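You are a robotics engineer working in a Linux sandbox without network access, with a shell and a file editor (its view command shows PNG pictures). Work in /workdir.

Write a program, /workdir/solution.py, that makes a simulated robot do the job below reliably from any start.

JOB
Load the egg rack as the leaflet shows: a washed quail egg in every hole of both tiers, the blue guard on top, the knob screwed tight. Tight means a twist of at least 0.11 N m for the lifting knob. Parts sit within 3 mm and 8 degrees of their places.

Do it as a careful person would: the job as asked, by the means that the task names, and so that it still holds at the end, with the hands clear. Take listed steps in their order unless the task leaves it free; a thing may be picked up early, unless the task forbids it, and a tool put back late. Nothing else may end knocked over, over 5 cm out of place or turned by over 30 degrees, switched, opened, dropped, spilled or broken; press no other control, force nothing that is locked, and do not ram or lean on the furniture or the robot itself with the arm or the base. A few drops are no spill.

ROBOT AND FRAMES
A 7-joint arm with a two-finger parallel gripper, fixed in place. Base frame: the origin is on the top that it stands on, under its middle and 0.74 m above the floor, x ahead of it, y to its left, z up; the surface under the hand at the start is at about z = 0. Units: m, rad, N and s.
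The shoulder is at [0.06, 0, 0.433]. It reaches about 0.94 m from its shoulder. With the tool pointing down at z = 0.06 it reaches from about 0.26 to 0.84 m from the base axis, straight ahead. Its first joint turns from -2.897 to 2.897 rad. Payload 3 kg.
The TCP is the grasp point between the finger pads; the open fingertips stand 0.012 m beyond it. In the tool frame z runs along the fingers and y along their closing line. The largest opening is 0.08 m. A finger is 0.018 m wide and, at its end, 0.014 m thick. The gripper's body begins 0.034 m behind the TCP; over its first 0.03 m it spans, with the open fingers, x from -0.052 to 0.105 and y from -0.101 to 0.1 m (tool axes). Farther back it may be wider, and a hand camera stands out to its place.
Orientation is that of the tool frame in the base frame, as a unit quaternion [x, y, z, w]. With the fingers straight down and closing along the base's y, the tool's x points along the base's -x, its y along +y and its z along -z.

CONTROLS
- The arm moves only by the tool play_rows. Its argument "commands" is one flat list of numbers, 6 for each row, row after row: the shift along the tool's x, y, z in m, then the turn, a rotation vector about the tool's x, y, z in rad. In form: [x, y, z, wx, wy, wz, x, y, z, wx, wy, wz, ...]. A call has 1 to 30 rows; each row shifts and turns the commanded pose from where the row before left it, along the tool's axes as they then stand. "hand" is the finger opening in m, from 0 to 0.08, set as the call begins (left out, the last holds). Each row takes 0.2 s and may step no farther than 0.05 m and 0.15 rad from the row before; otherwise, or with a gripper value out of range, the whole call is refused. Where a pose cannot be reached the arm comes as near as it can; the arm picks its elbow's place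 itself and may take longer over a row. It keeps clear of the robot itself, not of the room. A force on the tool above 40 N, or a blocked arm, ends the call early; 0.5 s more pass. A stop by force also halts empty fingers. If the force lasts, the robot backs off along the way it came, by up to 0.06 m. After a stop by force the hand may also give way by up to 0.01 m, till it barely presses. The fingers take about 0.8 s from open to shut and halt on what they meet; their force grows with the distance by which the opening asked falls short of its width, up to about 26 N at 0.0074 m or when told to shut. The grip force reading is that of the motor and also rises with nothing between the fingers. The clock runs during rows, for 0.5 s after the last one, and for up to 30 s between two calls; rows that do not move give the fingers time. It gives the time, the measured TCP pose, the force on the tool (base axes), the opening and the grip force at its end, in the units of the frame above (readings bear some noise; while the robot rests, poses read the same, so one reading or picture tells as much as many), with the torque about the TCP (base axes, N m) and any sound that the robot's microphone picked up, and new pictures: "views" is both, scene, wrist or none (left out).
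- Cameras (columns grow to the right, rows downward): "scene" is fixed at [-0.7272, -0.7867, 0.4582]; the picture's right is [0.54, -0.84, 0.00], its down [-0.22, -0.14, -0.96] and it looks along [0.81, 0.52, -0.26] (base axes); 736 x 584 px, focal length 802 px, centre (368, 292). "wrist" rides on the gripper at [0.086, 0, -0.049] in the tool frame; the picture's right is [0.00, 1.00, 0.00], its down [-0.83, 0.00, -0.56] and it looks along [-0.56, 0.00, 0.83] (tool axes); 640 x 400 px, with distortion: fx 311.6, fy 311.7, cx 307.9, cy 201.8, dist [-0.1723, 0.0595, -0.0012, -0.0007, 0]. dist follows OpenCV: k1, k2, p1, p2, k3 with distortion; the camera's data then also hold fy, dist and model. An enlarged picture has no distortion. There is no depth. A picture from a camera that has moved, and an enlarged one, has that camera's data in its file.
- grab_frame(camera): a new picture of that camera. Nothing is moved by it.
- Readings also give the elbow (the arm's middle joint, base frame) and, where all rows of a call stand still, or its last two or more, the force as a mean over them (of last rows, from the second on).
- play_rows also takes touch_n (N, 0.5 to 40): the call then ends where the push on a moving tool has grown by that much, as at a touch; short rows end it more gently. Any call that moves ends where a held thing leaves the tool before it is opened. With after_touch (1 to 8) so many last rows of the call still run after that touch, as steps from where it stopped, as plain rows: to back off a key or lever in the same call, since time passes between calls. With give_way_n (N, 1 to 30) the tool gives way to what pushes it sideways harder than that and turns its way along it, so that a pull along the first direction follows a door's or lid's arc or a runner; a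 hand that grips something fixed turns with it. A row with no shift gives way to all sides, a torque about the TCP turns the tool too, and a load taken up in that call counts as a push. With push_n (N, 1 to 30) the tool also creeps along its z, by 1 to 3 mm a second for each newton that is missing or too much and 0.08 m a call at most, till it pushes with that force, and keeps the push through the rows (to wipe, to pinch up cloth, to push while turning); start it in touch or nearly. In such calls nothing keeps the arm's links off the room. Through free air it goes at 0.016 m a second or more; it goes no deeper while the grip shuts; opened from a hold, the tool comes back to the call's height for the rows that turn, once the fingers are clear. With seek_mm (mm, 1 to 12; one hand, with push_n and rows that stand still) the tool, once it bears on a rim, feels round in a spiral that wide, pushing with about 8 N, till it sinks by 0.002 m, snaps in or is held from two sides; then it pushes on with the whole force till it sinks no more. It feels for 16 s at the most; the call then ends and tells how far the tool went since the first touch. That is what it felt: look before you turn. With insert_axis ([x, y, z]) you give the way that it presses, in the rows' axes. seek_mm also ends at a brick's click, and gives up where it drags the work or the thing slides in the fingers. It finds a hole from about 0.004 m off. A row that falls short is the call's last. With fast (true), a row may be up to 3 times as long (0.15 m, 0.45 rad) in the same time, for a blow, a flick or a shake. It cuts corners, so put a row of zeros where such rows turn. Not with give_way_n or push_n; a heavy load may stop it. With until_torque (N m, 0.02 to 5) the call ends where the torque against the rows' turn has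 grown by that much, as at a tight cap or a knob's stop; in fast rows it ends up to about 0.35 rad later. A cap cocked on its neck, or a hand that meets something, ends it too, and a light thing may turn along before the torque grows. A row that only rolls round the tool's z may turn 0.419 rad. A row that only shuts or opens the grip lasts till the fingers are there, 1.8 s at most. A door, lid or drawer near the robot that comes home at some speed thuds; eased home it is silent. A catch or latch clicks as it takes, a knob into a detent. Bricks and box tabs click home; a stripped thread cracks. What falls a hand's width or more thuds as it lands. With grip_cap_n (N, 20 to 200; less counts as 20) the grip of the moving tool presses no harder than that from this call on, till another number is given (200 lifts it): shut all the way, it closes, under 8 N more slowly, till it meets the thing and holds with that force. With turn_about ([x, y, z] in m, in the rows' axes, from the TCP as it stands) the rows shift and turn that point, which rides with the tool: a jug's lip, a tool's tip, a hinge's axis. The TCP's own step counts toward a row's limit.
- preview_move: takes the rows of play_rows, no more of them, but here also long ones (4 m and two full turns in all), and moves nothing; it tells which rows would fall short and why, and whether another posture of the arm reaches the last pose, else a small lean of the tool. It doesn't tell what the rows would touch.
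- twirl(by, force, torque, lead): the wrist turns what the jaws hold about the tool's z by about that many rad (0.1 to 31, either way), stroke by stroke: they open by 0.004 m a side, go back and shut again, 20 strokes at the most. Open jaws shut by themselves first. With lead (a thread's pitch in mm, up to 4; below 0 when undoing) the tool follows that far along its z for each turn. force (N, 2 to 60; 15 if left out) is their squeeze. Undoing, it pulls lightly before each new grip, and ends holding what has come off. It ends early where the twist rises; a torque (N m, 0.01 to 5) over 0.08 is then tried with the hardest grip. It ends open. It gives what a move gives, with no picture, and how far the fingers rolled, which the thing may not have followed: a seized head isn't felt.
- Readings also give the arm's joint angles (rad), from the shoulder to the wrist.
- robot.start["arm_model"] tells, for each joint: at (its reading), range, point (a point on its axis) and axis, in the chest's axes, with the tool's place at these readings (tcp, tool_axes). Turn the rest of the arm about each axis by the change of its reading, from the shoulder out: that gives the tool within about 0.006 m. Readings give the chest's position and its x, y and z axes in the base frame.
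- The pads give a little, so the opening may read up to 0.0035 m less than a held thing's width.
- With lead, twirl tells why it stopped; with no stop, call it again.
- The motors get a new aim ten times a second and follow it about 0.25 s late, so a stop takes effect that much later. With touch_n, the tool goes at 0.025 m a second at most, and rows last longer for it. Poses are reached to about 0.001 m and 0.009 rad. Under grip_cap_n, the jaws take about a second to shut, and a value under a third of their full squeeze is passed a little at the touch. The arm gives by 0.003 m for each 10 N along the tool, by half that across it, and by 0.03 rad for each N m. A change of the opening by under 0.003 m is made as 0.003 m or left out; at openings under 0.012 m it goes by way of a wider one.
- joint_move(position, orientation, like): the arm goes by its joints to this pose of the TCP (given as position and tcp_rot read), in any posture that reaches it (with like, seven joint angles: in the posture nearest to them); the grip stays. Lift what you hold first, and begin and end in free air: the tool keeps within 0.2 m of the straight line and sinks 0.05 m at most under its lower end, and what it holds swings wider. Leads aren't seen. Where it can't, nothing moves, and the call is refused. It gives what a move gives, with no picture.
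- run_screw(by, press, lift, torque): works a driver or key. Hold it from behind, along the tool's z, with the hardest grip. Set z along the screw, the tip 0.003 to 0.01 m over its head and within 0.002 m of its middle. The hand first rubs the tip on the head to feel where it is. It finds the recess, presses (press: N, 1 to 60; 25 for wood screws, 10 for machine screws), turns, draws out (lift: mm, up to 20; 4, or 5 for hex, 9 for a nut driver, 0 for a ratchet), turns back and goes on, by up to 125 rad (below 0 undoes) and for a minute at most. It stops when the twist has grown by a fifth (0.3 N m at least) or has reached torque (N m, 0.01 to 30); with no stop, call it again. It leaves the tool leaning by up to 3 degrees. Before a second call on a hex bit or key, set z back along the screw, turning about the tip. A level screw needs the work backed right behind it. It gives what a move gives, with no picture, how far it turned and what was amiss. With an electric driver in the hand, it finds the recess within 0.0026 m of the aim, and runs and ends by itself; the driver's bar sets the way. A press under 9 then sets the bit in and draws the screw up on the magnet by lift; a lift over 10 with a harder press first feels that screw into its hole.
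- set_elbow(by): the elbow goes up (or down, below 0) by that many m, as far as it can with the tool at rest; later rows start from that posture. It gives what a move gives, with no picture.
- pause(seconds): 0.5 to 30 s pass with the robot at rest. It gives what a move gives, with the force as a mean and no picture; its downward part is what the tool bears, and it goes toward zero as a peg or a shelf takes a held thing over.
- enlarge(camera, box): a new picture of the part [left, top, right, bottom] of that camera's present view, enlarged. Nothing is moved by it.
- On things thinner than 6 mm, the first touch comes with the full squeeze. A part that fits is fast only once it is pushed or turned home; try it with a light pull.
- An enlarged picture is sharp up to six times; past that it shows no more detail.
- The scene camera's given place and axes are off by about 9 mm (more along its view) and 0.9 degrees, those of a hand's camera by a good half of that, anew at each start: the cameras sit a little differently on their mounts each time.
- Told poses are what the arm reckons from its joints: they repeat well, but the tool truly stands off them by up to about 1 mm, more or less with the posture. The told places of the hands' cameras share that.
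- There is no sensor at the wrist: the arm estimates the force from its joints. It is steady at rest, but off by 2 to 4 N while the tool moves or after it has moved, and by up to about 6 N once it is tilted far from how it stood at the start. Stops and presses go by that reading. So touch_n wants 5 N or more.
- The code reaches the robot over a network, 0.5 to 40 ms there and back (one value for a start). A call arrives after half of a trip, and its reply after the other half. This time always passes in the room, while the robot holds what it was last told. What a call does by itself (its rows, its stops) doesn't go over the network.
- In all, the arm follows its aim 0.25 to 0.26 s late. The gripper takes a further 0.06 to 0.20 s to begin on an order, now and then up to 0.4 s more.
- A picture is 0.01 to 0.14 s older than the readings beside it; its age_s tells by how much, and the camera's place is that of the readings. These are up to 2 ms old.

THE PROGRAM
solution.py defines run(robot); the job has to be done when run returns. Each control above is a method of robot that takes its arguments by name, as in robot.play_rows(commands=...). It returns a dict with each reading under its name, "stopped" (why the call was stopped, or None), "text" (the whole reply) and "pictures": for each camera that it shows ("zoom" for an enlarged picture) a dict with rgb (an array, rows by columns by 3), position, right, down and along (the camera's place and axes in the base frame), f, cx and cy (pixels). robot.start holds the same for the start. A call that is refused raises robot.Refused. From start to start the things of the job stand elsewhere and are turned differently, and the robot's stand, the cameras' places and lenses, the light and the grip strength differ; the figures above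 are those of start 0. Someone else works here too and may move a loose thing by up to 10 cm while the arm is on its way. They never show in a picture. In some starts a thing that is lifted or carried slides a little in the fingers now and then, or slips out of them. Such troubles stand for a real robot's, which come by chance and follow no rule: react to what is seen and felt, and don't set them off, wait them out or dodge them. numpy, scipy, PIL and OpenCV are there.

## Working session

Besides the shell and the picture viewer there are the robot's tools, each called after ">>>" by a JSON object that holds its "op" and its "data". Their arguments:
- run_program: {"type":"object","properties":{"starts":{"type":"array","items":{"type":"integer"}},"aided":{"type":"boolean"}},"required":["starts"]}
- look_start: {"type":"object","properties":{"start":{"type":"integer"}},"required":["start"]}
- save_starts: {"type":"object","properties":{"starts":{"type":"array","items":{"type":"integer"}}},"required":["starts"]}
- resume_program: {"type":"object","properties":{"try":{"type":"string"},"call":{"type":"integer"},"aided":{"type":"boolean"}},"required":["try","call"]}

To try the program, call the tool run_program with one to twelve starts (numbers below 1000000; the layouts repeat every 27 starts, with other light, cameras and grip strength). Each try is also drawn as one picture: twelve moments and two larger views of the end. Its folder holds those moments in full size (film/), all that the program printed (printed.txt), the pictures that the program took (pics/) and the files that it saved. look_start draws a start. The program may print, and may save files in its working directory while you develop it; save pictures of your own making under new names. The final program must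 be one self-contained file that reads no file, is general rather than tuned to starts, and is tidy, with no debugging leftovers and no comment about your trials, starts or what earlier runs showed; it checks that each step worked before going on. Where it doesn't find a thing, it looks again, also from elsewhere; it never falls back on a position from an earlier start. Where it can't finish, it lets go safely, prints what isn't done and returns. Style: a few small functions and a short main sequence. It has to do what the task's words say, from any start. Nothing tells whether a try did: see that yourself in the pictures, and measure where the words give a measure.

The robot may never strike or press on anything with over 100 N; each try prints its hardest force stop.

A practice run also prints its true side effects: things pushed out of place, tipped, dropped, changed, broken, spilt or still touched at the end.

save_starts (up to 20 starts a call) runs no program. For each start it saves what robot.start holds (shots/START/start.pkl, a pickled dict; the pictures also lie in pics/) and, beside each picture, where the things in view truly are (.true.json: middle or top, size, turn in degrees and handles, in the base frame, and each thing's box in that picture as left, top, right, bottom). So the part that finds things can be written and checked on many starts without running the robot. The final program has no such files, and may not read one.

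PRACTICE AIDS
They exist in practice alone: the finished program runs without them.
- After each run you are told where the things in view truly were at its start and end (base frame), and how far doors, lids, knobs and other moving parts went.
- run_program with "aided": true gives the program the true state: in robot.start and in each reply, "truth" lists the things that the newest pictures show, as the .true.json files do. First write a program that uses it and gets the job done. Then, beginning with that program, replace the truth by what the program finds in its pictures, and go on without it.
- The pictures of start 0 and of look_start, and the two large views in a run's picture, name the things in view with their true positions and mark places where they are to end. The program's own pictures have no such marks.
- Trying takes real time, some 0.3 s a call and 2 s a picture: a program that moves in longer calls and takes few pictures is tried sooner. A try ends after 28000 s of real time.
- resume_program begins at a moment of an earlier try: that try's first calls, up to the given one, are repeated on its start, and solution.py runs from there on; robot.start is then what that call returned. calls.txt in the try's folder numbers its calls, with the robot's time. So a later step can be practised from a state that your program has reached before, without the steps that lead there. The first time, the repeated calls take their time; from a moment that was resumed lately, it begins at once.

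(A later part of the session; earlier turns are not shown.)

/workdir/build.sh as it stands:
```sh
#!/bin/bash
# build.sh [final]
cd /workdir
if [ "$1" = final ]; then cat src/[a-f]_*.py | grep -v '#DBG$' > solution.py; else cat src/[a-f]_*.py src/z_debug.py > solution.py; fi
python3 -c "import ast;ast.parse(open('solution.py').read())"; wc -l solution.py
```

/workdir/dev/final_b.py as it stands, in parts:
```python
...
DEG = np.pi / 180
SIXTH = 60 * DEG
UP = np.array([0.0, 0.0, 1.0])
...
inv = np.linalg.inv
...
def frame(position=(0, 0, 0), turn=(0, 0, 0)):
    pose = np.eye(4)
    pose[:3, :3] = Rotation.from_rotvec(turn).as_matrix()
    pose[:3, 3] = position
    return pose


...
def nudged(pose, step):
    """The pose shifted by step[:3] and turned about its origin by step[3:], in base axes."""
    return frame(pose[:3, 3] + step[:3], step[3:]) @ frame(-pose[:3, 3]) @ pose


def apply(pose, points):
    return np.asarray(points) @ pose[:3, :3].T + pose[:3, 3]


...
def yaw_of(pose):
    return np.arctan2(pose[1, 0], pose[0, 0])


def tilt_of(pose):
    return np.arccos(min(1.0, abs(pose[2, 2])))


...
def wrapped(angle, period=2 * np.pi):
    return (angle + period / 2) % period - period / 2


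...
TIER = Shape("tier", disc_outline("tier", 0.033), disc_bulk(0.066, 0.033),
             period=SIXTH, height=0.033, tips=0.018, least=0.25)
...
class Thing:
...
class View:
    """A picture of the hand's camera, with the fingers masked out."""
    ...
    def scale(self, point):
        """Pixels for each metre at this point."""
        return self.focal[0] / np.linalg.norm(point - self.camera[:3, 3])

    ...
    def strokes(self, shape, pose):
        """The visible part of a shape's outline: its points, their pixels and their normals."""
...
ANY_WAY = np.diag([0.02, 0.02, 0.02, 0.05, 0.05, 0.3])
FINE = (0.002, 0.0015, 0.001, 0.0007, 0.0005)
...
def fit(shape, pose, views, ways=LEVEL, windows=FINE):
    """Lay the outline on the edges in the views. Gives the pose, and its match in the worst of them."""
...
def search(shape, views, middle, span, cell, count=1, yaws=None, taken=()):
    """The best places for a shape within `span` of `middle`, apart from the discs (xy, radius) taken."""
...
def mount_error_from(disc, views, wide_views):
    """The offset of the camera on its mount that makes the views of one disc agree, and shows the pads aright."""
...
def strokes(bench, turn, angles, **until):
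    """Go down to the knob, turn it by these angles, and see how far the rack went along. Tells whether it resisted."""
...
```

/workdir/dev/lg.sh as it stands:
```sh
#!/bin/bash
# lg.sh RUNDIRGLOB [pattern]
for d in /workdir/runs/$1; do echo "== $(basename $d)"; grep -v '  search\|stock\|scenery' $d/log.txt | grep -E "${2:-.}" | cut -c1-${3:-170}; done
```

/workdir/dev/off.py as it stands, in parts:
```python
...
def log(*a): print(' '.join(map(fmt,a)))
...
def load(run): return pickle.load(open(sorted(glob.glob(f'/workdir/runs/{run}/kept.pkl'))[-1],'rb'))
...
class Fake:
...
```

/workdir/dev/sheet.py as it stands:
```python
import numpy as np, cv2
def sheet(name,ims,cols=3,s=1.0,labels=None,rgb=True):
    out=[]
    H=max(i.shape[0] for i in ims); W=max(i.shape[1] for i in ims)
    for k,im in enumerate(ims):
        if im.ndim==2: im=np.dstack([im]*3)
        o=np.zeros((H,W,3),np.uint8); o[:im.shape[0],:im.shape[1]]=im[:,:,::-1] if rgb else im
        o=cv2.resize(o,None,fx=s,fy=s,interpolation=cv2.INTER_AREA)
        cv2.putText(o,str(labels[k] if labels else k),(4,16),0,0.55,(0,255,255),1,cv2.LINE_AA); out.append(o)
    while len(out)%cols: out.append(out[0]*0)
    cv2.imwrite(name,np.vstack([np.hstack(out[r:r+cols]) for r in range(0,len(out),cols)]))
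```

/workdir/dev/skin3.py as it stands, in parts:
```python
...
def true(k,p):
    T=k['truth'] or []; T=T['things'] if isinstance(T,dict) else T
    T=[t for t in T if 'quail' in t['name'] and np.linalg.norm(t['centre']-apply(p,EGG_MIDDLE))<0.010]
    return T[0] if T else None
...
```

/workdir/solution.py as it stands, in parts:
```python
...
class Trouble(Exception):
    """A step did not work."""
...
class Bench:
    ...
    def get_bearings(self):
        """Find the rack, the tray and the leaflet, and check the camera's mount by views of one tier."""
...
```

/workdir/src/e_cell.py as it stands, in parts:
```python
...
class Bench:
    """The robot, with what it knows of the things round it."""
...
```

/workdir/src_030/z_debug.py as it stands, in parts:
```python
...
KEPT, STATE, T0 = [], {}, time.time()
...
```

```bash
cd /workdir && cat dev/off.py; cat dev/recal.py; cat dev/an210.py | head -40; cat src/z_debug.py
```

```text
import sys,pickle,time,json,glob; sys.path.insert(0,'/workdir/dev')
from sheet import sheet
for f in sorted(glob.glob('/workdir/src/[a-z]_*.py')): exec(compile(open(f).read(),f,'exec'))
np.set_printoptions(precision=2,suppress=True,linewidth=160)
def log(*a): print(' '.join(map(fmt,a)))
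def mark(*a): pass
SH={s.name:s for s in (TIER,GUARD,SPACER,KNOB,EGG,TRAY,BOARD,LEAFLET)}
def tool(p,q): return frame(p,Rotation.from_quat(q).as_rotvec())
def overlay(view,things,s=1,mask=False):
    im=cv2.resize(np.clip(view.rgb,0,255).astype(np.uint8),None,fx=s,fy=s,interpolation=cv2.INTER_CUBIC)
    if mask: im[cv2.resize(view.free,None,fx=s,fy=s)==0,1]=160
    for sh,pose in things:
        for u in view.strokes(sh,pose)[1]: cv2.circle(im,tuple((((u+.5)*s-.5)*16).astype(int)),14,(0,255,0) if sh.name in('spacer',) else (255,0,0),-1,cv2.LINE_AA,4)
    return im
def load(run): return pickle.load(open(sorted(glob.glob(f'/workdir/runs/{run}/kept.pkl'))[-1],'rb'))
def view_of(k,err=None):
    v=View(dict(k['picture'],rgb=cv2.imdecode(k['picture']['rgb'],-1)),k['tool'],k['opening'],k['mount'] if err is None else err)
    v.free=cv2.imdecode(k['free'],-1); return v
def shape_of(k,name): return rack_shape([Thing(SH[n],p) for n,p in k['mounted']]) if name=='rack' else SH[name]
class Fake:
    def __init__(s,start): s.start=start
exec(open('/workdir/dev/off.py').read())
C=pickle.load(open('/workdir/dev/calib.pkl','rb')); M={}
def log(*a):
    if a[0]=='calib rms': print(name,' '.join(map(fmt,a[1:])))
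for name,c in C.items():
    K=c['K']; n=len(K); close=[]
    while 'dist' not in K[n-1]['picture']: n-=1; close.insert(0,view_of(K[n]))
    wide=[view_of(k) for k in K[n-5:n]]
    v=close[0]; a=v.camera[:3,3]; P=np.mean([v.camera[:3,3]+v.camera[:3,2]*(0.013-v.camera[2,3])/v.camera[2,2] for v in close],0)
    tier=Thing(TIER,search(TIER,wide,P,0.05,0.002)[0])
    try: M[name]=K[0]['mount']@mount_error_from(tier,close,wide)
    except Trouble as e: print(name,e)
pickle.dump(M,open('/workdir/dev/mounts.pkl','wb'))
exec(open('/workdir/dev/off.py').read())
from PIL import Image
def vw(n, run='052_start210'):
    f = glob.glob(f'/workdir/runs/{run}/pics/{n:03d}_*.json')[0]
    j = json.load(open(f)); j['rgb'] = np.array(Image.open(f[:-4] + 'png').convert('RGB'))
    cam = frame(j['position'], Rotation.from_matrix(np.column_stack([j[k] for k in ('right', 'down', 'along')])).as_rotvec())
    v = View(j, frame((0, 0, 5)), 0.08, inv(frame((0, 0, 5))) @ cam); v.free[3:-3, 3:-3] = 1
    return v
v0 = vw(613)
g = upright((0.265, 0.589), EGG_ON_BOARD)
p0, m = fit(EGG, scan(EGG, round_about(g, 0.006), [v0], 0.0005), [v0]); log(p0, m)
skin = speckles(v0, p0)
for n in (633, 637, 640, 644, 658):
    v = vw(n)
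    g = upright((0.292, 0.302), UPPER_SEAT + EGG_IN_TIER)
    p, m = fit(EGG, scan(EGG, round_about(g, 0.005), [v], 0.0005), [v]); log(n, p, m, 'middle', apply(p, EGG_MIDDLE) * 1000)
    # wide search incl. yaw
    best = []
    for yaw in range(0, 360, 6):
        ticks = np.arange(-10, 11) * 4 * DEG
        turns = Rotation.from_rotvec(np.array(list(product(ticks, ticks, [0])))).as_matrix() @ frame(turn=yaw * DEG * UP)[:3, :3]
        seen, weight = speckles(v, p, turns)
        weight = weight * skin[1] + 1e-9
        a, b = (x - np.sum(x * weight, 1, keepdims=True) / weight.sum(1, keepdims=True) for x in (seen, skin[0]))
        s = np.sum(a * b * weight, 1) / np.sqrt(np.sum(a * a * weight, 1) * np.sum(b * b * weight, 1) + 1e-9) * np.minimum(1, weight.sum(1) / 100)
        k = s.argmax(); best.append((round(float(s[k]), 2), yaw, (turns[k][:, 2] * 57).round().tolist()[:2], int(weight[k].sum())))
    print('   ', sorted(best)[::-1][:4])
views = [vw(n) for n in (633, 637, 640, 644, 658)]
p, m = fit(EGG, upright((0.290, 0.300), UPPER_SEAT + EGG_IN_TIER), views, ANY_WAY * [1, 1, 1, 6, 6, 1], (0.003, 0.003) + FINE); log('multi', p, m, apply(p, EGG_MIDDLE) * 1000, p[:3, 2] * 57)


import pickle, time, traceback
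KEPT, STATE, T0 = [], {}, time.time()
def fmt(x):
    if isinstance(x, np.ndarray) and x.shape == (4, 4):
        return '(%.1f %.1f %.1f y%.1f t%.1f)' % (*x[:3, 3] * 1000, yaw_of(x) / DEG, tilt_of(x) / DEG)
    if isinstance(x, np.ndarray): return '[' + ' '.join('%.2f' % v for v in x.ravel()) + ']'
    return '%.2f' % x if isinstance(x, float) else str(x)
LINES = []
def log(*a):
    LINES.append('%3d ' % STATE.get('calls', 0) + ' '.join(map(fmt, a)))
def keep(view, picture, bench):
    view.index = len(KEPT)
    KEPT.append(dict(picture=dict(picture, rgb=cv2.imencode('.png', picture['rgb'])[1]), tool=view.tool, opening=bench.arm.opening, mount=bench.mount,
                     free=cv2.imencode('.png', view.free)[1], marks=[], call=STATE.get('calls', 0), mounted=[(t.shape.name, t.pose) for t in bench.mounted],
                     held=bench.held and (bench.held.shape.name, bench.held.pose.copy()), truth=STATE.get('truth')))
    STATE['bench'] = bench
def mark(views, thing):
    for v in views: KEPT[v.index]['marks'].append((thing.shape.name, thing.pose.copy()))
    LINES[-1] += ' pic ' + ','.join(str(v.index) for v in views)
class Spy:
    def __init__(s, robot): s.r, s.start, s.Refused = robot, robot.start, robot.Refused
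    def __getattr__(s, name):
        def call(**k):
            STATE['calls'] = STATE.get('calls', 0) + 1
            try: reply = getattr(s.r, name)(**k)
            except s.r.Refused as e:
                log('REFUSED', name, str(e)); raise
            if reply.get('truth'): STATE['truth'] = reply['truth']
            extra = [l for l in reply['text'].split('\n') if l.split(':')[0] not in ('time', 'position', 'tcp_rot', 'wrist_force', 'ft_torque', 'grip_width', 'gripper_force', 'joint angles', 'elbow', 'chest position', 'chest axes', "joints allow a turn about the tool's z of", 'taken', 'every row is in reach', 'mean force') and name not in ('enlarge', 'pause') and not l.startswith('truth')]
            if reply['stopped'] or extra: log('NOTE', name, str(extra or reply['stopped']).replace('the force on the tool changed by as much as was asked', 'touch').split('; the commanded')[0], np.array(reply.get('position', [0])) * 1000)
            if name == 'joint_move' and abs(np.array(reply['joint angles']) - k['like']).max() > 0.25: log('POSTURE', np.array(k['like']), np.array(reply['joint angles']))
            STATE['time'] = reply.get('time', STATE.get('time'))
            return reply
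        return call
real_run = run
def run(robot):
    try: real_run(Spy(robot))
    except Exception:
        log(traceback.format_exc()); print(traceback.format_exc()[-120:])
    b = STATE.get('bench')
    open('log.txt', 'w').write('\n'.join(LINES) + '\n')
    pickle.dump(dict(kept=KEPT, start={k: v for k, v in robot.start.items()}), open('kept.pkl', 'wb'))
    print('mounted', b and len(b.mounted), 'real %.0f s, cpu %.0f s' % (time.time() - T0, time.process_time()))
```

```bash
cd /workdir && cat > dev/an225.py <<'EOF'
exec(open('/workdir/dev/off.py').read())
from PIL import Image
RUN='056_start225'
st=pickle.load(open('/workdir/shots/225/start.pkl','rb'))
b=Bench(Fake(st))
def vw(n):
    f = glob.glob(f'/workdir/runs/{RUN}/pics/{n:03d}_*.json')[0]
    j = json.load(open(f)); j['rgb'] = np.array(Image.open(f[:-4] + 'png').convert('RGB'))
    cam = frame(j['position'], Rotation.from_matrix(np.column_stack([j[k] for k in ('right', 'down', 'along')])).as_rotvec())
    return View(j, cam@inv(b.mount), 0.08, b.mount)
sets=[([5,8,12,15,19],[28,35,42,47,53,59]),([69,72,76,79,83],[89,99,106,112,117,127]),([136,139,143,146,149],[157,166,172,175,180,184])]
if __name__=='__main__':
  for w,c in sets:
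    wide,close=[vw(n) for n in w],[vw(n) for n in c]
    P=np.mean([v.camera[:3,3]+v.camera[:3,2]*(0.013-v.camera[2,3])/v.camera[2,2] for v in close],0)
    tier=Thing(TIER,search(TIER,wide,P,0.05,0.002)[0]); log('tier',tier.pose)
    for n,view in zip(c,close):
        for pose in search(TIER,[view],tier.pose[:3,3],0.03,0.001):
            p,m=fit(TIER,pose,[view],ANY_WAY,(0.004,0.004,0.003)+FINE); log(n,pose,p,m, wrapped(yaw_of(p)-yaw_of(tier.pose),SIXTH)/DEG)
    try: log(mount_error_from(tier,close,wide))
    except Trouble as e: print(e)
EOF
python3 dev/an225.py; grep -n "calib rms" src/*.py; dev/lg.sh '05[01]*' 'calib rms' 150 | head -30
```

```text
  search tier 0.85 (92.9 -249.0 10.0 y40.0 t0.0)
tier (92.9 -249.0 10.0 y40.0 t0.0)
  search tier 0.71 (96.9 -251.0 10.0 y40.0 t0.0)
28 (96.9 -251.0 10.0 y40.0 t0.0) (96.8 -251.6 12.7 y41.9 t0.2) 0.93 1.91
  search tier 0.72 (96.9 -249.0 10.0 y40.0 t0.0)
35 (96.9 -249.0 10.0 y40.0 t0.0) (94.9 -250.4 8.0 y42.0 t0.4) 0.89 2.04
  search tier 0.80 (93.9 -249.0 10.0 y40.0 t0.0)
42 (93.9 -249.0 10.0 y40.0 t0.0) (93.6 -249.4 12.5 y42.0 t0.2) 0.94 1.95
  search tier 0.59 (91.9 -243.0 10.0 y40.0 t0.0)
47 (91.9 -243.0 10.0 y40.0 t0.0) (93.1 -245.7 7.3 y42.1 t0.6) 0.88 2.14
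  search tier 0.79 (87.9 -252.0 10.0 y40.0 t0.0)
53 (87.9 -252.0 10.0 y40.0 t0.0) (88.5 -251.8 12.5 y42.0 t0.2) 0.94 1.99
  search tier 0.79 (96.9 -258.0 10.0 y40.0 t0.0)
59 (96.9 -258.0 10.0 y40.0 t0.0) (96.8 -257.5 9.7 y42.1 t0.4) 0.94 2.14
  search tier 0.71 (96.9 -251.0 10.0 y40.0 t0.0)
  calib view 0.93
  search tier 0.72 (96.9 -249.0 10.0 y40.0 t0.0)
  calib view 0.89
  search tier 0.80 (93.9 -249.0 10.0 y40.0 t0.0)
  calib view 0.94
  search tier 0.59 (91.9 -243.0 10.0 y40.0 t0.0)
  calib view 0.88
  search tier 0.79 (87.9 -252.0 10.0 y40.0 t0.0)
  calib view 0.94
  search tier 0.79 (96.9 -258.0 10.0 y40.0 t0.0)
  calib view 0.94
the views of the tier do not agree
  search tier 0.82 (211.4 -140.9 10.0 y40.0 t0.0)
tier (211.4 -140.9 10.0 y40.0 t0.0)
  search tier 0.78 (215.4 -143.9 10.0 y40.0 t0.0)
89 (215.4 -143.9 10.0 y40.0 t0.0) (215.4 -144.5 12.8 y41.9 t0.2) 0.94 1.91
  search tier 0.75 (217.4 -138.9 10.0 y40.0 t0.0)
99 (217.4 -138.9 10.0 y40.0 t0.0) (216.9 -139.2 9.2 y42.1 t0.5) 0.93 2.11
  search tier 0.78 (209.4 -142.9 10.0 y40.0 t0.0)
106 (209.4 -142.9 10.0 y40.0 t0.0) (209.8 -143.2 12.3 y42.0 t0.3) 0.93 1.96
  search tier 0.75 (204.4 -145.9 10.0 y40.0 t0.0)
112 (204.4 -145.9 10.0 y40.0 t0.0) (204.3 -145.9 9.8 y42.1 t0.4) 0.93 2.08
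  search tier 0.78 (206.4 -145.9 10.0 y40.0 t0.0)
117 (206.4 -145.9 10.0 y40.0 t0.0) (206.3 -146.0 11.3 y42.0 t0.3) 0.93 1.98
  search tier 0.65 (209.4 -154.9 10.0 y40.0 t0.0)
127 (209.4 -154.9 10.0 y40.0 t0.0) (209.2 -153.4 8.3 y42.1 t0.5) 0.90 2.10
  search tier 0.78 (215.4 -143.9 10.0 y40.0 t0.0)
  calib view 0.94
  search tier 0.75 (217.4 -138.9 10.0 y40.0 t0.0)
  calib view 0.93
  search tier 0.78 (209.4 -142.9 10.0 y40.0 t0.0)
  calib view 0.93
  search tier 0.75 (204.4 -145.9 10.0 y40.0 t0.0)
  calib view 0.93
  search tier 0.78 (206.4 -145.9 10.0 y40.0 t0.0)
  calib view 0.93
  search tier 0.65 (209.4 -154.9 10.0 y40.0 t0.0)
  calib view 0.90
the views of the tier do not agree
  search tier 0.86 (94.0 -248.6 10.0 y40.0 t0.0)
tier (94.0 -248.6 10.0 y40.0 t0.0)
  search tier 0.77 (97.0 -251.6 10.0 y40.0 t0.0)
157 (97.0 -251.6 10.0 y40.0 t0.0) (96.9 -251.7 12.7 y41.9 t0.2) 0.94 1.89
  search tier 0.77 (100.0 -246.6 10.0 y40.0 t0.0)
166 (100.0 -246.6 10.0 y40.0 t0.0) (99.8 -247.0 9.1 y42.1 t0.5) 0.93 2.08
  search tier 0.80 (91.0 -249.6 10.0 y40.0 t0.0)
172 (91.0 -249.6 10.0 y40.0 t0.0) (90.9 -249.8 12.4 y42.0 t0.2) 0.94 2.03
  search tier 0.77 (91.0 -247.6 10.0 y40.0 t0.0)
175 (91.0 -247.6 10.0 y40.0 t0.0) (91.5 -248.1 9.0 y42.0 t0.3) 0.93 2.00
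  search tier 0.77 (88.0 -252.6 10.0 y40.0 t0.0)
180 (88.0 -252.6 10.0 y40.0 t0.0) (88.2 -252.3 12.7 y42.0 t0.3) 0.94 1.99
  search tier 0.68 (94.0 -264.6 10.0 y40.0 t0.0)
184 (94.0 -264.6 10.0 y40.0 t0.0) (93.8 -261.8 7.1 y42.0 t0.3) 0.93 2.03
  search tier 0.77 (97.0 -251.6 10.0 y40.0 t0.0)
  calib view 0.94
  search tier 0.77 (100.0 -246.6 10.0 y40.0 t0.0)
  calib view 0.93
  search tier 0.80 (91.0 -249.6 10.0 y40.0 t0.0)
  calib view 0.94
  search tier 0.77 (91.0 -247.6 10.0 y40.0 t0.0)
  calib view 0.93
  search tier 0.77 (88.0 -252.6 10.0 y40.0 t0.0)
  calib view 0.94
  search tier 0.68 (94.0 -264.6 10.0 y40.0 t0.0)
  calib view 0.93
the views of the tier do not agree
src/c_vision.py:294:    log('calib rms', np.sqrt(np.mean(first.fun ** 2)), len(sightings), len(pads), np.sqrt(np.mean(misses(x) ** 2)), x[:3] * 1000, x[3:6] / DEG, 'change', (x - first.x)[:3] * 1000, (x - first.x)[3:6] / DEG) #DBG
== 050_start103
== 051_start108
 42 calib rms 0.22 6 5 0.24 [-2.02 0.44 1.02] [0.20 -0.02 -0.71] change [0.31 -0.70 0.26] [-0.16 -0.07 -0.07]
== 051_start109
 48 calib rms 0.21 6 5 0.21 [0.72 -1.40 -3.20] [0.05 0.40 -0.50] change [-0.25 0.32 0.01] [0.07 0.06 -0.05]
== 051_start110
 48 calib rms 0.25 6 5 0.25 [-1.28 -0.04 6.90] [-0.17 0.35 -0.02] change [0.31 -0.13 -0.02] [-0.03 -0.07 0.17]
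== 051_start112
 45 calib rms 0.16 6 5 0.15 [2.89 -1.11 -2.83] [0.22 -0.09 -0.14] change [-0.30 -0.08 0.10] [-0.02 0.07 0.06]
== 051_start113
 44 calib rms 0.16 6 5 0.17 [0.45 1.54 -1.01] [0.16 -0.36 -0.12] change [0.48 0.33 -0.12] [0.09 -0.12 0.09]
== 051_start114
 45 calib rms 0.19 6 5 0.19 [-2.49 1.60 -2.08] [0.22 -0.21 -0.29] change [-0.21 -0.13 -0.05] [-0.03 0.05 -0.16]
== 051_start115
 44 calib rms 0.22 6 5 0.22 [-4.18 -1.48 -4.78] [-0.19 -0.48 0.24] change [-0.18 -0.35 -0.13] [-0.09 0.04 -0.14]
== 051_start117
 50 calib rms 0.17 6 5 0.21 [1.08 -1.31 6.54] [-0.37 -0.20 0.53] change [0.01 -0.12 0.16] [-0.03 -0.00 0.06]
== 051_start118
 44 calib rms 0.11 6 5 0.14 [-2.02 -5.77 -3.03] [0.23 0.27 -0.21] change [-0.03 -0.27 0.22] [-0.07 0.01 -0.09]
== 051_start119
 45 calib rms 0.33 6 5 0.32 [3.58 -0.53 10.00] [0.15 -0.11 -0.04] change [0.42 -0.10 0.36] [-0.02 -0.11 -0.02]
== 051_start120
 55 calib rms 0.26 6 5 0.28 [2.11 1.36 -10.16] [0.07 0.35 0.17] change [-1.21 -0.41 -0.20] [-0.09 0.28 -0.34]
== 051_start121
 46 calib rms 0.15 6 5 0.15 [1.15 -0.10 -2.50] [-0.01 0.18 0.41] change [0.08 -0.16 -0.11] [-0.04 -0.02 0.04]
```

```bash
cd /workdir && cat > dev/an225b.py <<'EOF'
__name__='x'
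exec(open('/workdir/dev/an225.py').read())
def log(*a): pass
def sight_all(tier,close):
    S=[]
    for view in close:
        for pose in search(TIER,[view],tier.pose[:3,3],0.03,0.001):
            pose,m=fit(TIER,pose,[view],ANY_WAY,(0.004,0.004,0.003)+FINE)
            points=view.strokes(TIER,pose)[0]
            turn = wrapped(yaw_of(tier.pose) - yaw_of(pose), SIXTH) + yaw_of(pose) - yaw_of(tier.pose)
            S.append((view, apply(frame(turn=-turn * UP), points), view.pixels(apply(pose, points))))
    return S
def solve(tier,S,free):
    def full(y):
        x=np.zeros(13); x[free]=y; return x
    def misses(y,split=False):
        x=full(y)
        pose = nudged(tier.pose, np.r_[x[6:8], x[9], 0, 0, x[8]]); out=[]
        for view,points,pixels in S:
            p=apply(pose,points); u=view.pixels(p, view.camera @ frame(x[:3], x[3:6]))
            u=view.centre+(u-view.centre)*(1+x[10])+view.focal*x[11:13]
            out.append(((u-pixels)/view.scale(p[0])*1000))
        return out if split else np.concatenate([o.ravel() for o in out])
    r=least_squares(misses,np.zeros(len(free)),x_scale=0.001); x=full(r.x)
    print('  rms %.2f'%np.sqrt(np.mean(r.fun**2)),'t',x[:3]*1000,'r',x[3:6]/DEG,'disc',(tier.pose[:3,3]+x[[6,7,9]])*1000,'f %.4f'%x[10],x[11:13]/DEG, 'per view',np.array([np.sqrt(np.mean(o**2)) for o in misses(r.x,True)]))
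if len(sys.argv)==1:
  for w,c in sets:
    wide,close=[vw(n) for n in w],[vw(n) for n in c]
    P=np.mean([v.camera[:3,3]+v.camera[:3,2]*(0.013-v.camera[2,3])/v.camera[2,2] for v in close],0)
    tier=Thing(TIER,search(TIER,wide,P,0.05,0.002)[0])
    S=sight_all(tier,close); print(c, [round(float(np.linalg.norm(v.camera[:3,3]-P)),3) for v in close])
    for free in (list(range(9)),list(range(10)),list(range(9))+[10],list(range(11)),list(range(13))): solve(tier,S,free)
EOF
python3 dev/an225b.py; python3 - <<'EOF'
import json
for t in json.load(open('/workdir/shots/225/pics/000_scene.true.json')) if isinstance(json.load(open('/workdir/shots/225/pics/000_scene.true.json')),list) else json.load(open('/workdir/shots/225/pics/000_scene.true.json')).get('things',[]):
    if 'tier' in str(t): print(t)
EOF
```

```text
[28, 35, 42, 47, 53, 59] [0.169, 0.249, 0.28, 0.179, 0.189, 0.189]
  rms 1.17 t [-1.19  7.38  1.8 ] r [ 0.75  0.32 -0.58] disc [  93.76 -252.73   10.  ] f 0.0000 [0. 0.] per view [1.34 1.13 0.54 1.86 0.84 0.96]
  rms 1.14 t [-1.18  7.31  2.57] r [ 0.76  0.31 -0.52] disc [  93.71 -252.64    9.15] f 0.0000 [0. 0.] per view [1.14 1.34 0.57 1.63 1.01 0.96]
  rms 1.16 t [-1.2   7.32  5.27] r [ 0.74  0.33 -0.61] disc [  93.77 -252.71   10.  ] f -0.0185 [0. 0.] per view [1.32 1.11 0.59 1.83 0.87 0.95]
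  rms 1.14 t [-1.19  7.27  4.9 ] r [ 0.76  0.32 -0.55] disc [  93.72 -252.64    9.21] f -0.0127 [0. 0.] per view [1.14 1.31 0.6  1.63 1.02 0.95]
  rms 1.13 t [-1.2   7.24  4.81] r [ 0.15 -0.25 -0.52] disc [  93.72 -252.62    9.17] f -0.0126 [-0.58  0.61] per view [1.13 1.28 0.62 1.61 1.02 0.96]
[89, 99, 106, 112, 117, 127] [0.27, 0.249, 0.329, 0.179, 0.189, 0.189]
  rms 1.73 t [1.17 6.17 2.  ] r [ 0.15 -0.6   1.85] disc [ 210.52 -147.17   10.  ] f 0.0000 [0. 0.] per view [0.35 2.93 1.18 1.8  1.12 2.  ]
  rms 1.57 t [1.76 1.65 5.75] r [-0.78 -0.74  2.13] disc [ 210.19 -146.93    5.99] f 0.0000 [0. 0.] per view [1.17 2.08 1.31 1.81 0.45 2.07]
  rms 1.72 t [1.1  5.93 6.1 ] r [ 0.09 -0.59  1.8 ] disc [ 210.52 -147.18   10.  ] f -0.0200 [0. 0.] per view [0.35 2.92 1.2  1.78 1.11 1.98]
  rms 1.57 t [1.71 1.63 7.69] r [-0.79 -0.74  2.11] disc [ 210.19 -146.93    6.04] f -0.0098 [0. 0.] per view [1.15 2.09 1.31 1.8  0.46 2.06]
  rms 1.56 t [1.69 1.59 8.99] r [ 0.5  -0.39  1.98] disc [ 210.19 -146.94    6.01] f -0.0151 [ 0.33 -1.33] per view [1.16 2.08 1.36 1.77 0.41 2.05]
[157, 166, 172, 175, 180, 184] [0.219, 0.249, 0.279, 0.179, 0.189, 0.289]
  rms 1.13 t [-1.75  3.65  1.57] r [-0.65  0.26  0.3 ] disc [  93.52 -254.05   10.  ] f 0.0000 [0. 0.] per view [1.32 1.92 1.12 0.55 0.33 0.88]
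  rms 0.81 t [-1.71  3.8   4.36] r [-0.51  0.25  0.15] disc [  93.36 -253.73    6.99] f 0.0000 [0. 0.] per view [0.5  1.31 0.48 0.99 0.85 0.22]
  rms 1.13 t [-1.77  3.67  3.88] r [-0.66  0.27  0.27] disc [  93.53 -254.06   10.  ] f -0.0109 [0. 0.] per view [1.3  1.92 1.11 0.55 0.35 0.9 ]
  rms 0.81 t [-1.7   3.79  3.21] r [-0.5   0.25  0.17] disc [  93.36 -253.72    6.97] f 0.0055 [0. 0.] per view [0.5  1.3  0.49 0.99 0.85 0.19]
  rms 0.80 t [-1.72  3.81  3.48] r [ 0.2  -0.51  0.23] disc [  93.33 -253.72    7.01] f 0.0041 [-0.78 -0.72] per view [0.47 1.3  0.51 0.96 0.85 0.22]
{'name': 'egg tier', 'centre': [0.213, -0.148, 0.027], 'size': [0.131, 0.133, 0.033], 'yaw': -138.0, 'tilt': 0, 'foot_top_z': [0.01, 0.043], 'box': [376, 272, 451, 315]}
{'name': 'egg tier', 'centre': [0.094, -0.255, 0.027], 'size': [0.131, 0.133, 0.033], 'yaw': -138.0, 'tilt': 0, 'foot_top_z': [0.01, 0.043], 'box': [416, 234, 479, 271]}
```

```bash
cd /workdir && cat > dev/an225c.py <<'EOF'
__name__='x'
exec(open('/workdir/dev/an225.py').read())
def log(*a): pass
import os
names=sorted(int(os.path.basename(f)[:3]) for f in glob.glob(f'/workdir/runs/{RUN}/pics/*_zoom.png'))
T=[np.array([0.213,-0.148,0.010]),np.array([0.094,-0.255,0.010])]
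for n in names[:30]:
    v=vw(n); P=v.camera[:3,3]+v.camera[:3,2]*(0.013-v.camera[2,3])/v.camera[2,2]
    t=min(T,key=lambda t:np.linalg.norm(t-P))
    pose=search(TIER,[v],t,0.03,0.001)[0]
    pose,m=fit(TIER,pose,[v],ANY_WAY,(0.004,0.004,0.003)+FINE)
    R=v.camera[:3,:3]; e=(pose[:3,3]-t)*1000
    j=json.load(open(f'/workdir/runs/{RUN}/pics/{n:03d}_zoom.json'))
    print(n,'err',e,'in cam',e@R,'p',(t-v.camera[:3,3])@R*1000,'f',j['f'],j['cx'],j['cy'],v.rgb.shape[:2],j['age_s'],'lean %.0f'%(tilt_of(v.tool)/DEG), 'yaw %.0f'%(yaw_of(v.tool)/DEG))
EOF
python3 dev/an225c.py
```

```text
28 err [2.82 3.36 2.69] in cam [-1.23 -4.73 -1.6 ] p [  4.3    5.91 170.86] f 404.6 321.7 178.1 (397, 640) 0.021 lean 48 yaw 34
35 err [ 0.9   4.59 -1.98] in cam [-3.33 -3.76 -0.76] p [  4.32   0.94 255.14] f 811.4 322.1 227.5 (397, 640) 0.02 lean 8 yaw 34
42 err [-0.4   5.58  2.53] in cam [ 0.44 -6.02 -1.12] p [ -4.31   5.26 281.08] f 678.6 324.1 189.4 (397, 640) 0.043 lean 48 yaw 99
47 err [-0.94  9.32 -2.67] in cam [ 2.87 -8.4  -4.01] p [ -4.77   0.55 184.5 ] f 579.0 322.5 236.1 (397, 640) 0.048 lean 8 yaw 114
53 err [-5.45  3.22  2.53] in cam [ 1.54 -6.56 -1.02] p [ -6.75  -1.69 192.32] f 456.7 321.1 181.9 (397, 640) 0.038 lean 48 yaw 163
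59 err [ 2.78 -2.53 -0.29] in cam [-1.53 -3.31 -0.96] p [  6.23  -6.44 189.98] f 478.2 320.3 223.2 (397, 640) 0.049 lean 13 yaw -66
89 err [2.41 3.52 2.74] in cam [-0.5  -4.77 -1.64] p [  7.44   4.22 271.75] f 651.3 320.6 186.4 (397, 640) 0.027 lean 48 yaw 49
99 err [ 3.93  8.8  -0.8 ] in cam [-2.88 -8.6  -3.36] p [  7.     1.85 253.83] f 696.2 320.6 211.7 (397, 640) 0.049 lean 8 yaw 49
106 err [-3.23  4.79  2.36] in cam [ 1.49 -5.98 -0.97] p [ -4.12   4.87 330.65] f 847.7 325.1 204.5 (397, 640) 0.029 lean 48 yaw 139
112 err [-8.66  2.05 -0.19] in cam [-2.02 -7.86 -3.68] p [ -5.63   1.78 184.18] f 495.8 322.1 221.3 (397, 640) 0.044 lean 8 yaw 153
117 err [-6.68  2.03  1.37] in cam [ 1.86 -6.67 -1.64] p [ -6.5    0.87 192.4 ] f 447.5 319.4 200.7 (397, 640) 0.039 lean 32 yaw 178
127 err [-3.76 -5.36 -1.68] in cam [ 4.92 -4.45 -1.29] p [  0.88  -8.78 187.33] f 578.6 321.4 230.9 (397, 640) 0.043 lean 3 yaw -76
157 err [2.89 3.29 2.69] in cam [-0.49 -4.86 -1.58] p [  7.34   5.2  220.77] f 529.4 319.5 185.5 (397, 640) 0.046 lean 48 yaw 42
166 err [ 5.84  8.01 -0.88] in cam [-1.99 -9.11 -3.49] p [  7.47   2.97 254.16] f 692.2 320.6 212.8 (397, 640) 0.024 lean 8 yaw 42
172 err [-3.08  5.16  2.46] in cam [ 1.19 -6.31 -0.99] p [ -6.     5.53 280.53] f 678.6 322.9 189.4 (397, 640) 0.023 lean 48 yaw 132
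175 err [-2.47  6.92 -0.96] in cam [ 1.6  -6.85 -2.33] p [ -4.26   3.79 185.03] f 504.7 321.2 219.9 (397, 640) 0.027 lean 8 yaw 122
180 err [-5.84  2.71  2.65] in cam [ 1.89 -6.61 -1.11] p [ -7.87   0.74 191.9 ] f 456.4 320.3 180.3 (397, 640) 0.043 lean 48 yaw 172
184 err [-0.17 -6.86 -2.85] in cam [ 1.02 -7.13 -1.85] p [  1.64 -10.01 286.77] f 881.8 325.3 216.6 (397, 640) 0.022 lean 3 yaw -83
209 err [1.45 4.39 2.82] in cam [-1.25 -5.   -1.67] p [  7.4    6.53 220.72] f 529.6 321.3 183.7 (397, 640) 0.043 lean 48 yaw 56
216 err [ 2.75  9.35 -0.65] in cam [-2.92 -8.62 -3.54] p [  7.94   3.12 254.75] f 700.4 321.8 210.5 (397, 640) 0.042 lean 8 yaw 56
222 err [-2.27  5.5   2.62] in cam [ 0.93 -6.33 -1.17] p [ -2.87   7.66 280.2 ] f 678.6 322.9 191.7 (397, 640) 0.024 lean 48 yaw 121
225 err [-9.18  1.38 -0.18] in cam [-1.66 -8.27 -3.88] p [ -7.48   1.69 184.53] f 493.2 319.3 222.1 (397, 640) 0.05 lean 8 yaw 161
230 err [-5.99 -0.51  2.51] in cam [ 2.68 -5.83 -1.16] p [ -9.23  -4.11 243.32] f 577.0 324.5 185.5 (397, 640) 0.025 lean 48 yaw -149
239 err [-0.22 -4.68 -1.44] in cam [ 3.53 -3.32 -0.72] p [  6.74  -9.29 186.91] f 597.0 321.5 225.6 (397, 640) 0.031 lean 3 yaw -44
266 err [3.05 3.8  1.42] in cam [-1.53 -4.58 -1.58] p [  7.99   3.42 172.72] f 400.6 323.1 201.1 (397, 640) 0.037 lean 32 yaw 33
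274 err [ 7.02  6.59 -0.73] in cam [-1.72 -8.83 -3.52] p [  8.09   1.57 254.24] f 692.2 323.0 210.5 (397, 640) 0.021 lean 8 yaw 33
280 err [-1.98  6.02  1.19] in cam [ 1.62 -6.08 -1.43] p [ -3.74   5.85 332.3 ] f 765.7 324.6 205.3 (397, 640) 0.036 lean 32 yaw 123
285 err [-3.04  7.75 -2.49] in cam [ 3.73 -7.18 -3.17] p [ -4.8    1.35 185.71] f 597.8 322.5 233.0 (397, 640) 0.032 lean 8 yaw 138
291 err [-5.77  1.95  2.45] in cam [ 2.71 -5.88 -1.09] p [ -7.85  -0.83 242.35] f 577.0 320.5 185.5 (397, 640) 0.033 lean 48 yaw -172
297 err [-0.52 -2.72 -0.21] in cam [ 0.41 -2.63 -0.8 ] p [  0.19  -9.83 188.77] f 480.3 320.4 222.4 (397, 640) 0.042 lean 13 yaw -92
```

```bash
cd /workdir && grep -l "do not agree" runs/*/log.txt runs/*/printed.txt 2>/dev/null; grep -h "calib rms" runs/*/log.txt | awk '{print $4}' | sort -n | awk '{a[NR]=$1} END{print NR; for(i=1;i<=NR;i+=int(NR/15)) printf "%s ", a[i]; print ""; for(i=NR-12;i<=NR;i++) printf "%s ", a[i]; print ""}'; grep "calib rms" runs/*/log.txt | awk '$5>0.4' | cut -c1-170; sed -n 255,300p src/c_vision.py; grep -n "keep(" src/*.py
```

```text
runs/056_start225/printed.txt
126
0.06 0.10 0.11 0.12 0.12 0.13 0.13 0.14 0.15 0.16 0.16 0.18 0.20 0.22 0.32 0.40 
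0.32 0.33 0.33 0.35 0.36 0.36 0.37 0.40 0.43 0.48 0.53 0.63 0.64 
runs/022_start48/log.txt: 56 calib rms 0.43 6 5 0.41 [0.03 -0.37 -1.85] [0.39 0.36 0.28] change [0.96 0.80 0.11] [0.20 -0.23 0.49]
runs/022_start63/log.txt: 47 calib rms 0.63 6 5 0.58 [3.34 -2.63 1.19] [-0.03 -0.02 -0.12] change [-0.49 0.72 -0.33] [0.17 0.10 -0.41]
runs/026_start102/log.txt: 56 calib rms 0.53 6 5 0.59 [2.70 6.81 -5.20] [0.11 -0.54 0.02] change [-2.28 -1.43 -0.07] [-0.34 0.55 -0.55]
runs/041_start102/log.txt: 56 calib rms 0.48 6 5 0.54 [2.74 6.71 -5.19] [0.07 -0.56 0.02] change [-2.23 -1.09 0.07] [-0.26 0.54 -0.57]
runs/053_start213/log.txt: 56 calib rms 0.64 6 5 0.60 [3.35 1.66 -9.78] [-0.27 -0.24 -0.24] change [-0.64 -0.49 -1.18] [-0.13 0.16 -0.24]


def sight_pads(view, error):
    """The points of the pads' outline and their pixels, in a view whose camera is off by about this error."""
    view = copy(view)
    view.free, view.camera = np.ones_like(view.free), view.camera @ error
    guess = scan(PADS, round_about(view.tool, 0.003, view.camera[:3, :2].T), [view], 0.0005)
    pose, match = fit(PADS, guess, [view], ANY_WAY * [1, 1, 1, 0.1, 0.1, 0.03], FINE[1:])
    points = view.strokes(PADS, pose)[0][:None if match > 0.7 else 0]
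    return apply(view.tool, points), view.pixels(apply(pose, points))


def mount_error_from(disc, views, wide_views):
    """The offset of the camera on its mount that makes the views of one disc agree, and shows the pads aright."""
    sightings, pads = [], []
    for view in views:
        for pose in search(disc.shape, [view], disc.pose[:3, 3], 0.03, 0.001):
            pose, match = fit(disc.shape, pose, [view], ANY_WAY, (0.004, 0.004, 0.003) + FINE)
            points = view.strokes(disc.shape, pose)[0]
            log('  calib view', match) #DBG
            if match > FAIR_MATCH:
                turn = wrapped(yaw_of(disc.pose) - yaw_of(pose), SIXTH) + yaw_of(pose) - yaw_of(disc.pose)
                sightings.append((view, apply(frame(turn=-turn * UP), points), view.pixels(apply(pose, points))))
    if len(sightings) < 4:
        raise Trouble("too few good views to check the camera by")

    def misses(x):
        pose = nudged(disc.pose, np.r_[x[6:8], 0, 0, 0, x[8]])
        seen = [(view, apply(pose, points), pixels, 1) for view, points, pixels in sightings] + pads
        return np.concatenate([(view.pixels(points, view.camera @ frame(x[:3], x[3:6])) - pixels).ravel()
                               * weight / view.scale(points[0]) for view, points, pixels, weight in seen]) * 1000

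    first = least_squares(misses, np.zeros(9), x_scale=0.001)
    if np.sqrt(np.mean(first.fun ** 2)) > 0.7:
        raise Trouble("the views of the " + disc.shape.name + " do not agree")
    for view in wide_views:
        points, pixels = sight_pads(view, frame(first.x[:3], first.x[3:6]))
        pads += [(view, points, pixels, 4)] if len(points) else []
    x = least_squares(misses, first.x, x_scale=0.001).x
    log('calib rms', np.sqrt(np.mean(first.fun ** 2)), len(sightings), len(pads), np.sqrt(np.mean(misses(x) ** 2)), x[:3] * 1000, x[3:6] / DEG, 'change', (x - first.x)[:3] * 1000, (x - first.x)[3:6] / DEG) #DBG
    return frame(x[:3], x[3:6])


src/e_cell.py:74:        keep(view, picture, self) #DBG
src/z_debug.py:13:def keep(view, picture, bench):
```

```bash
cd /workdir && cat > dev/calib_tail.py <<'EOF'


def real_run(robot):
    bench = Bench(robot)
    global mount_error_from, keep
    old_keep = keep
    def keep(view, picture, bench):
        old_keep(view, picture, bench); KEPT[-1]['joints'] = bench.arm.joints.copy()
    def mount_error_from(*a):
        raise Trouble('more')
    for bench.attempt in range(3):
        try: bench.get_bearings()
        except Trouble as e: log('TROUBLE', str(e))
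EOF
./build.sh && cat dev/calib_tail.py >> solution.py
```

```text
1744 solution.py
```

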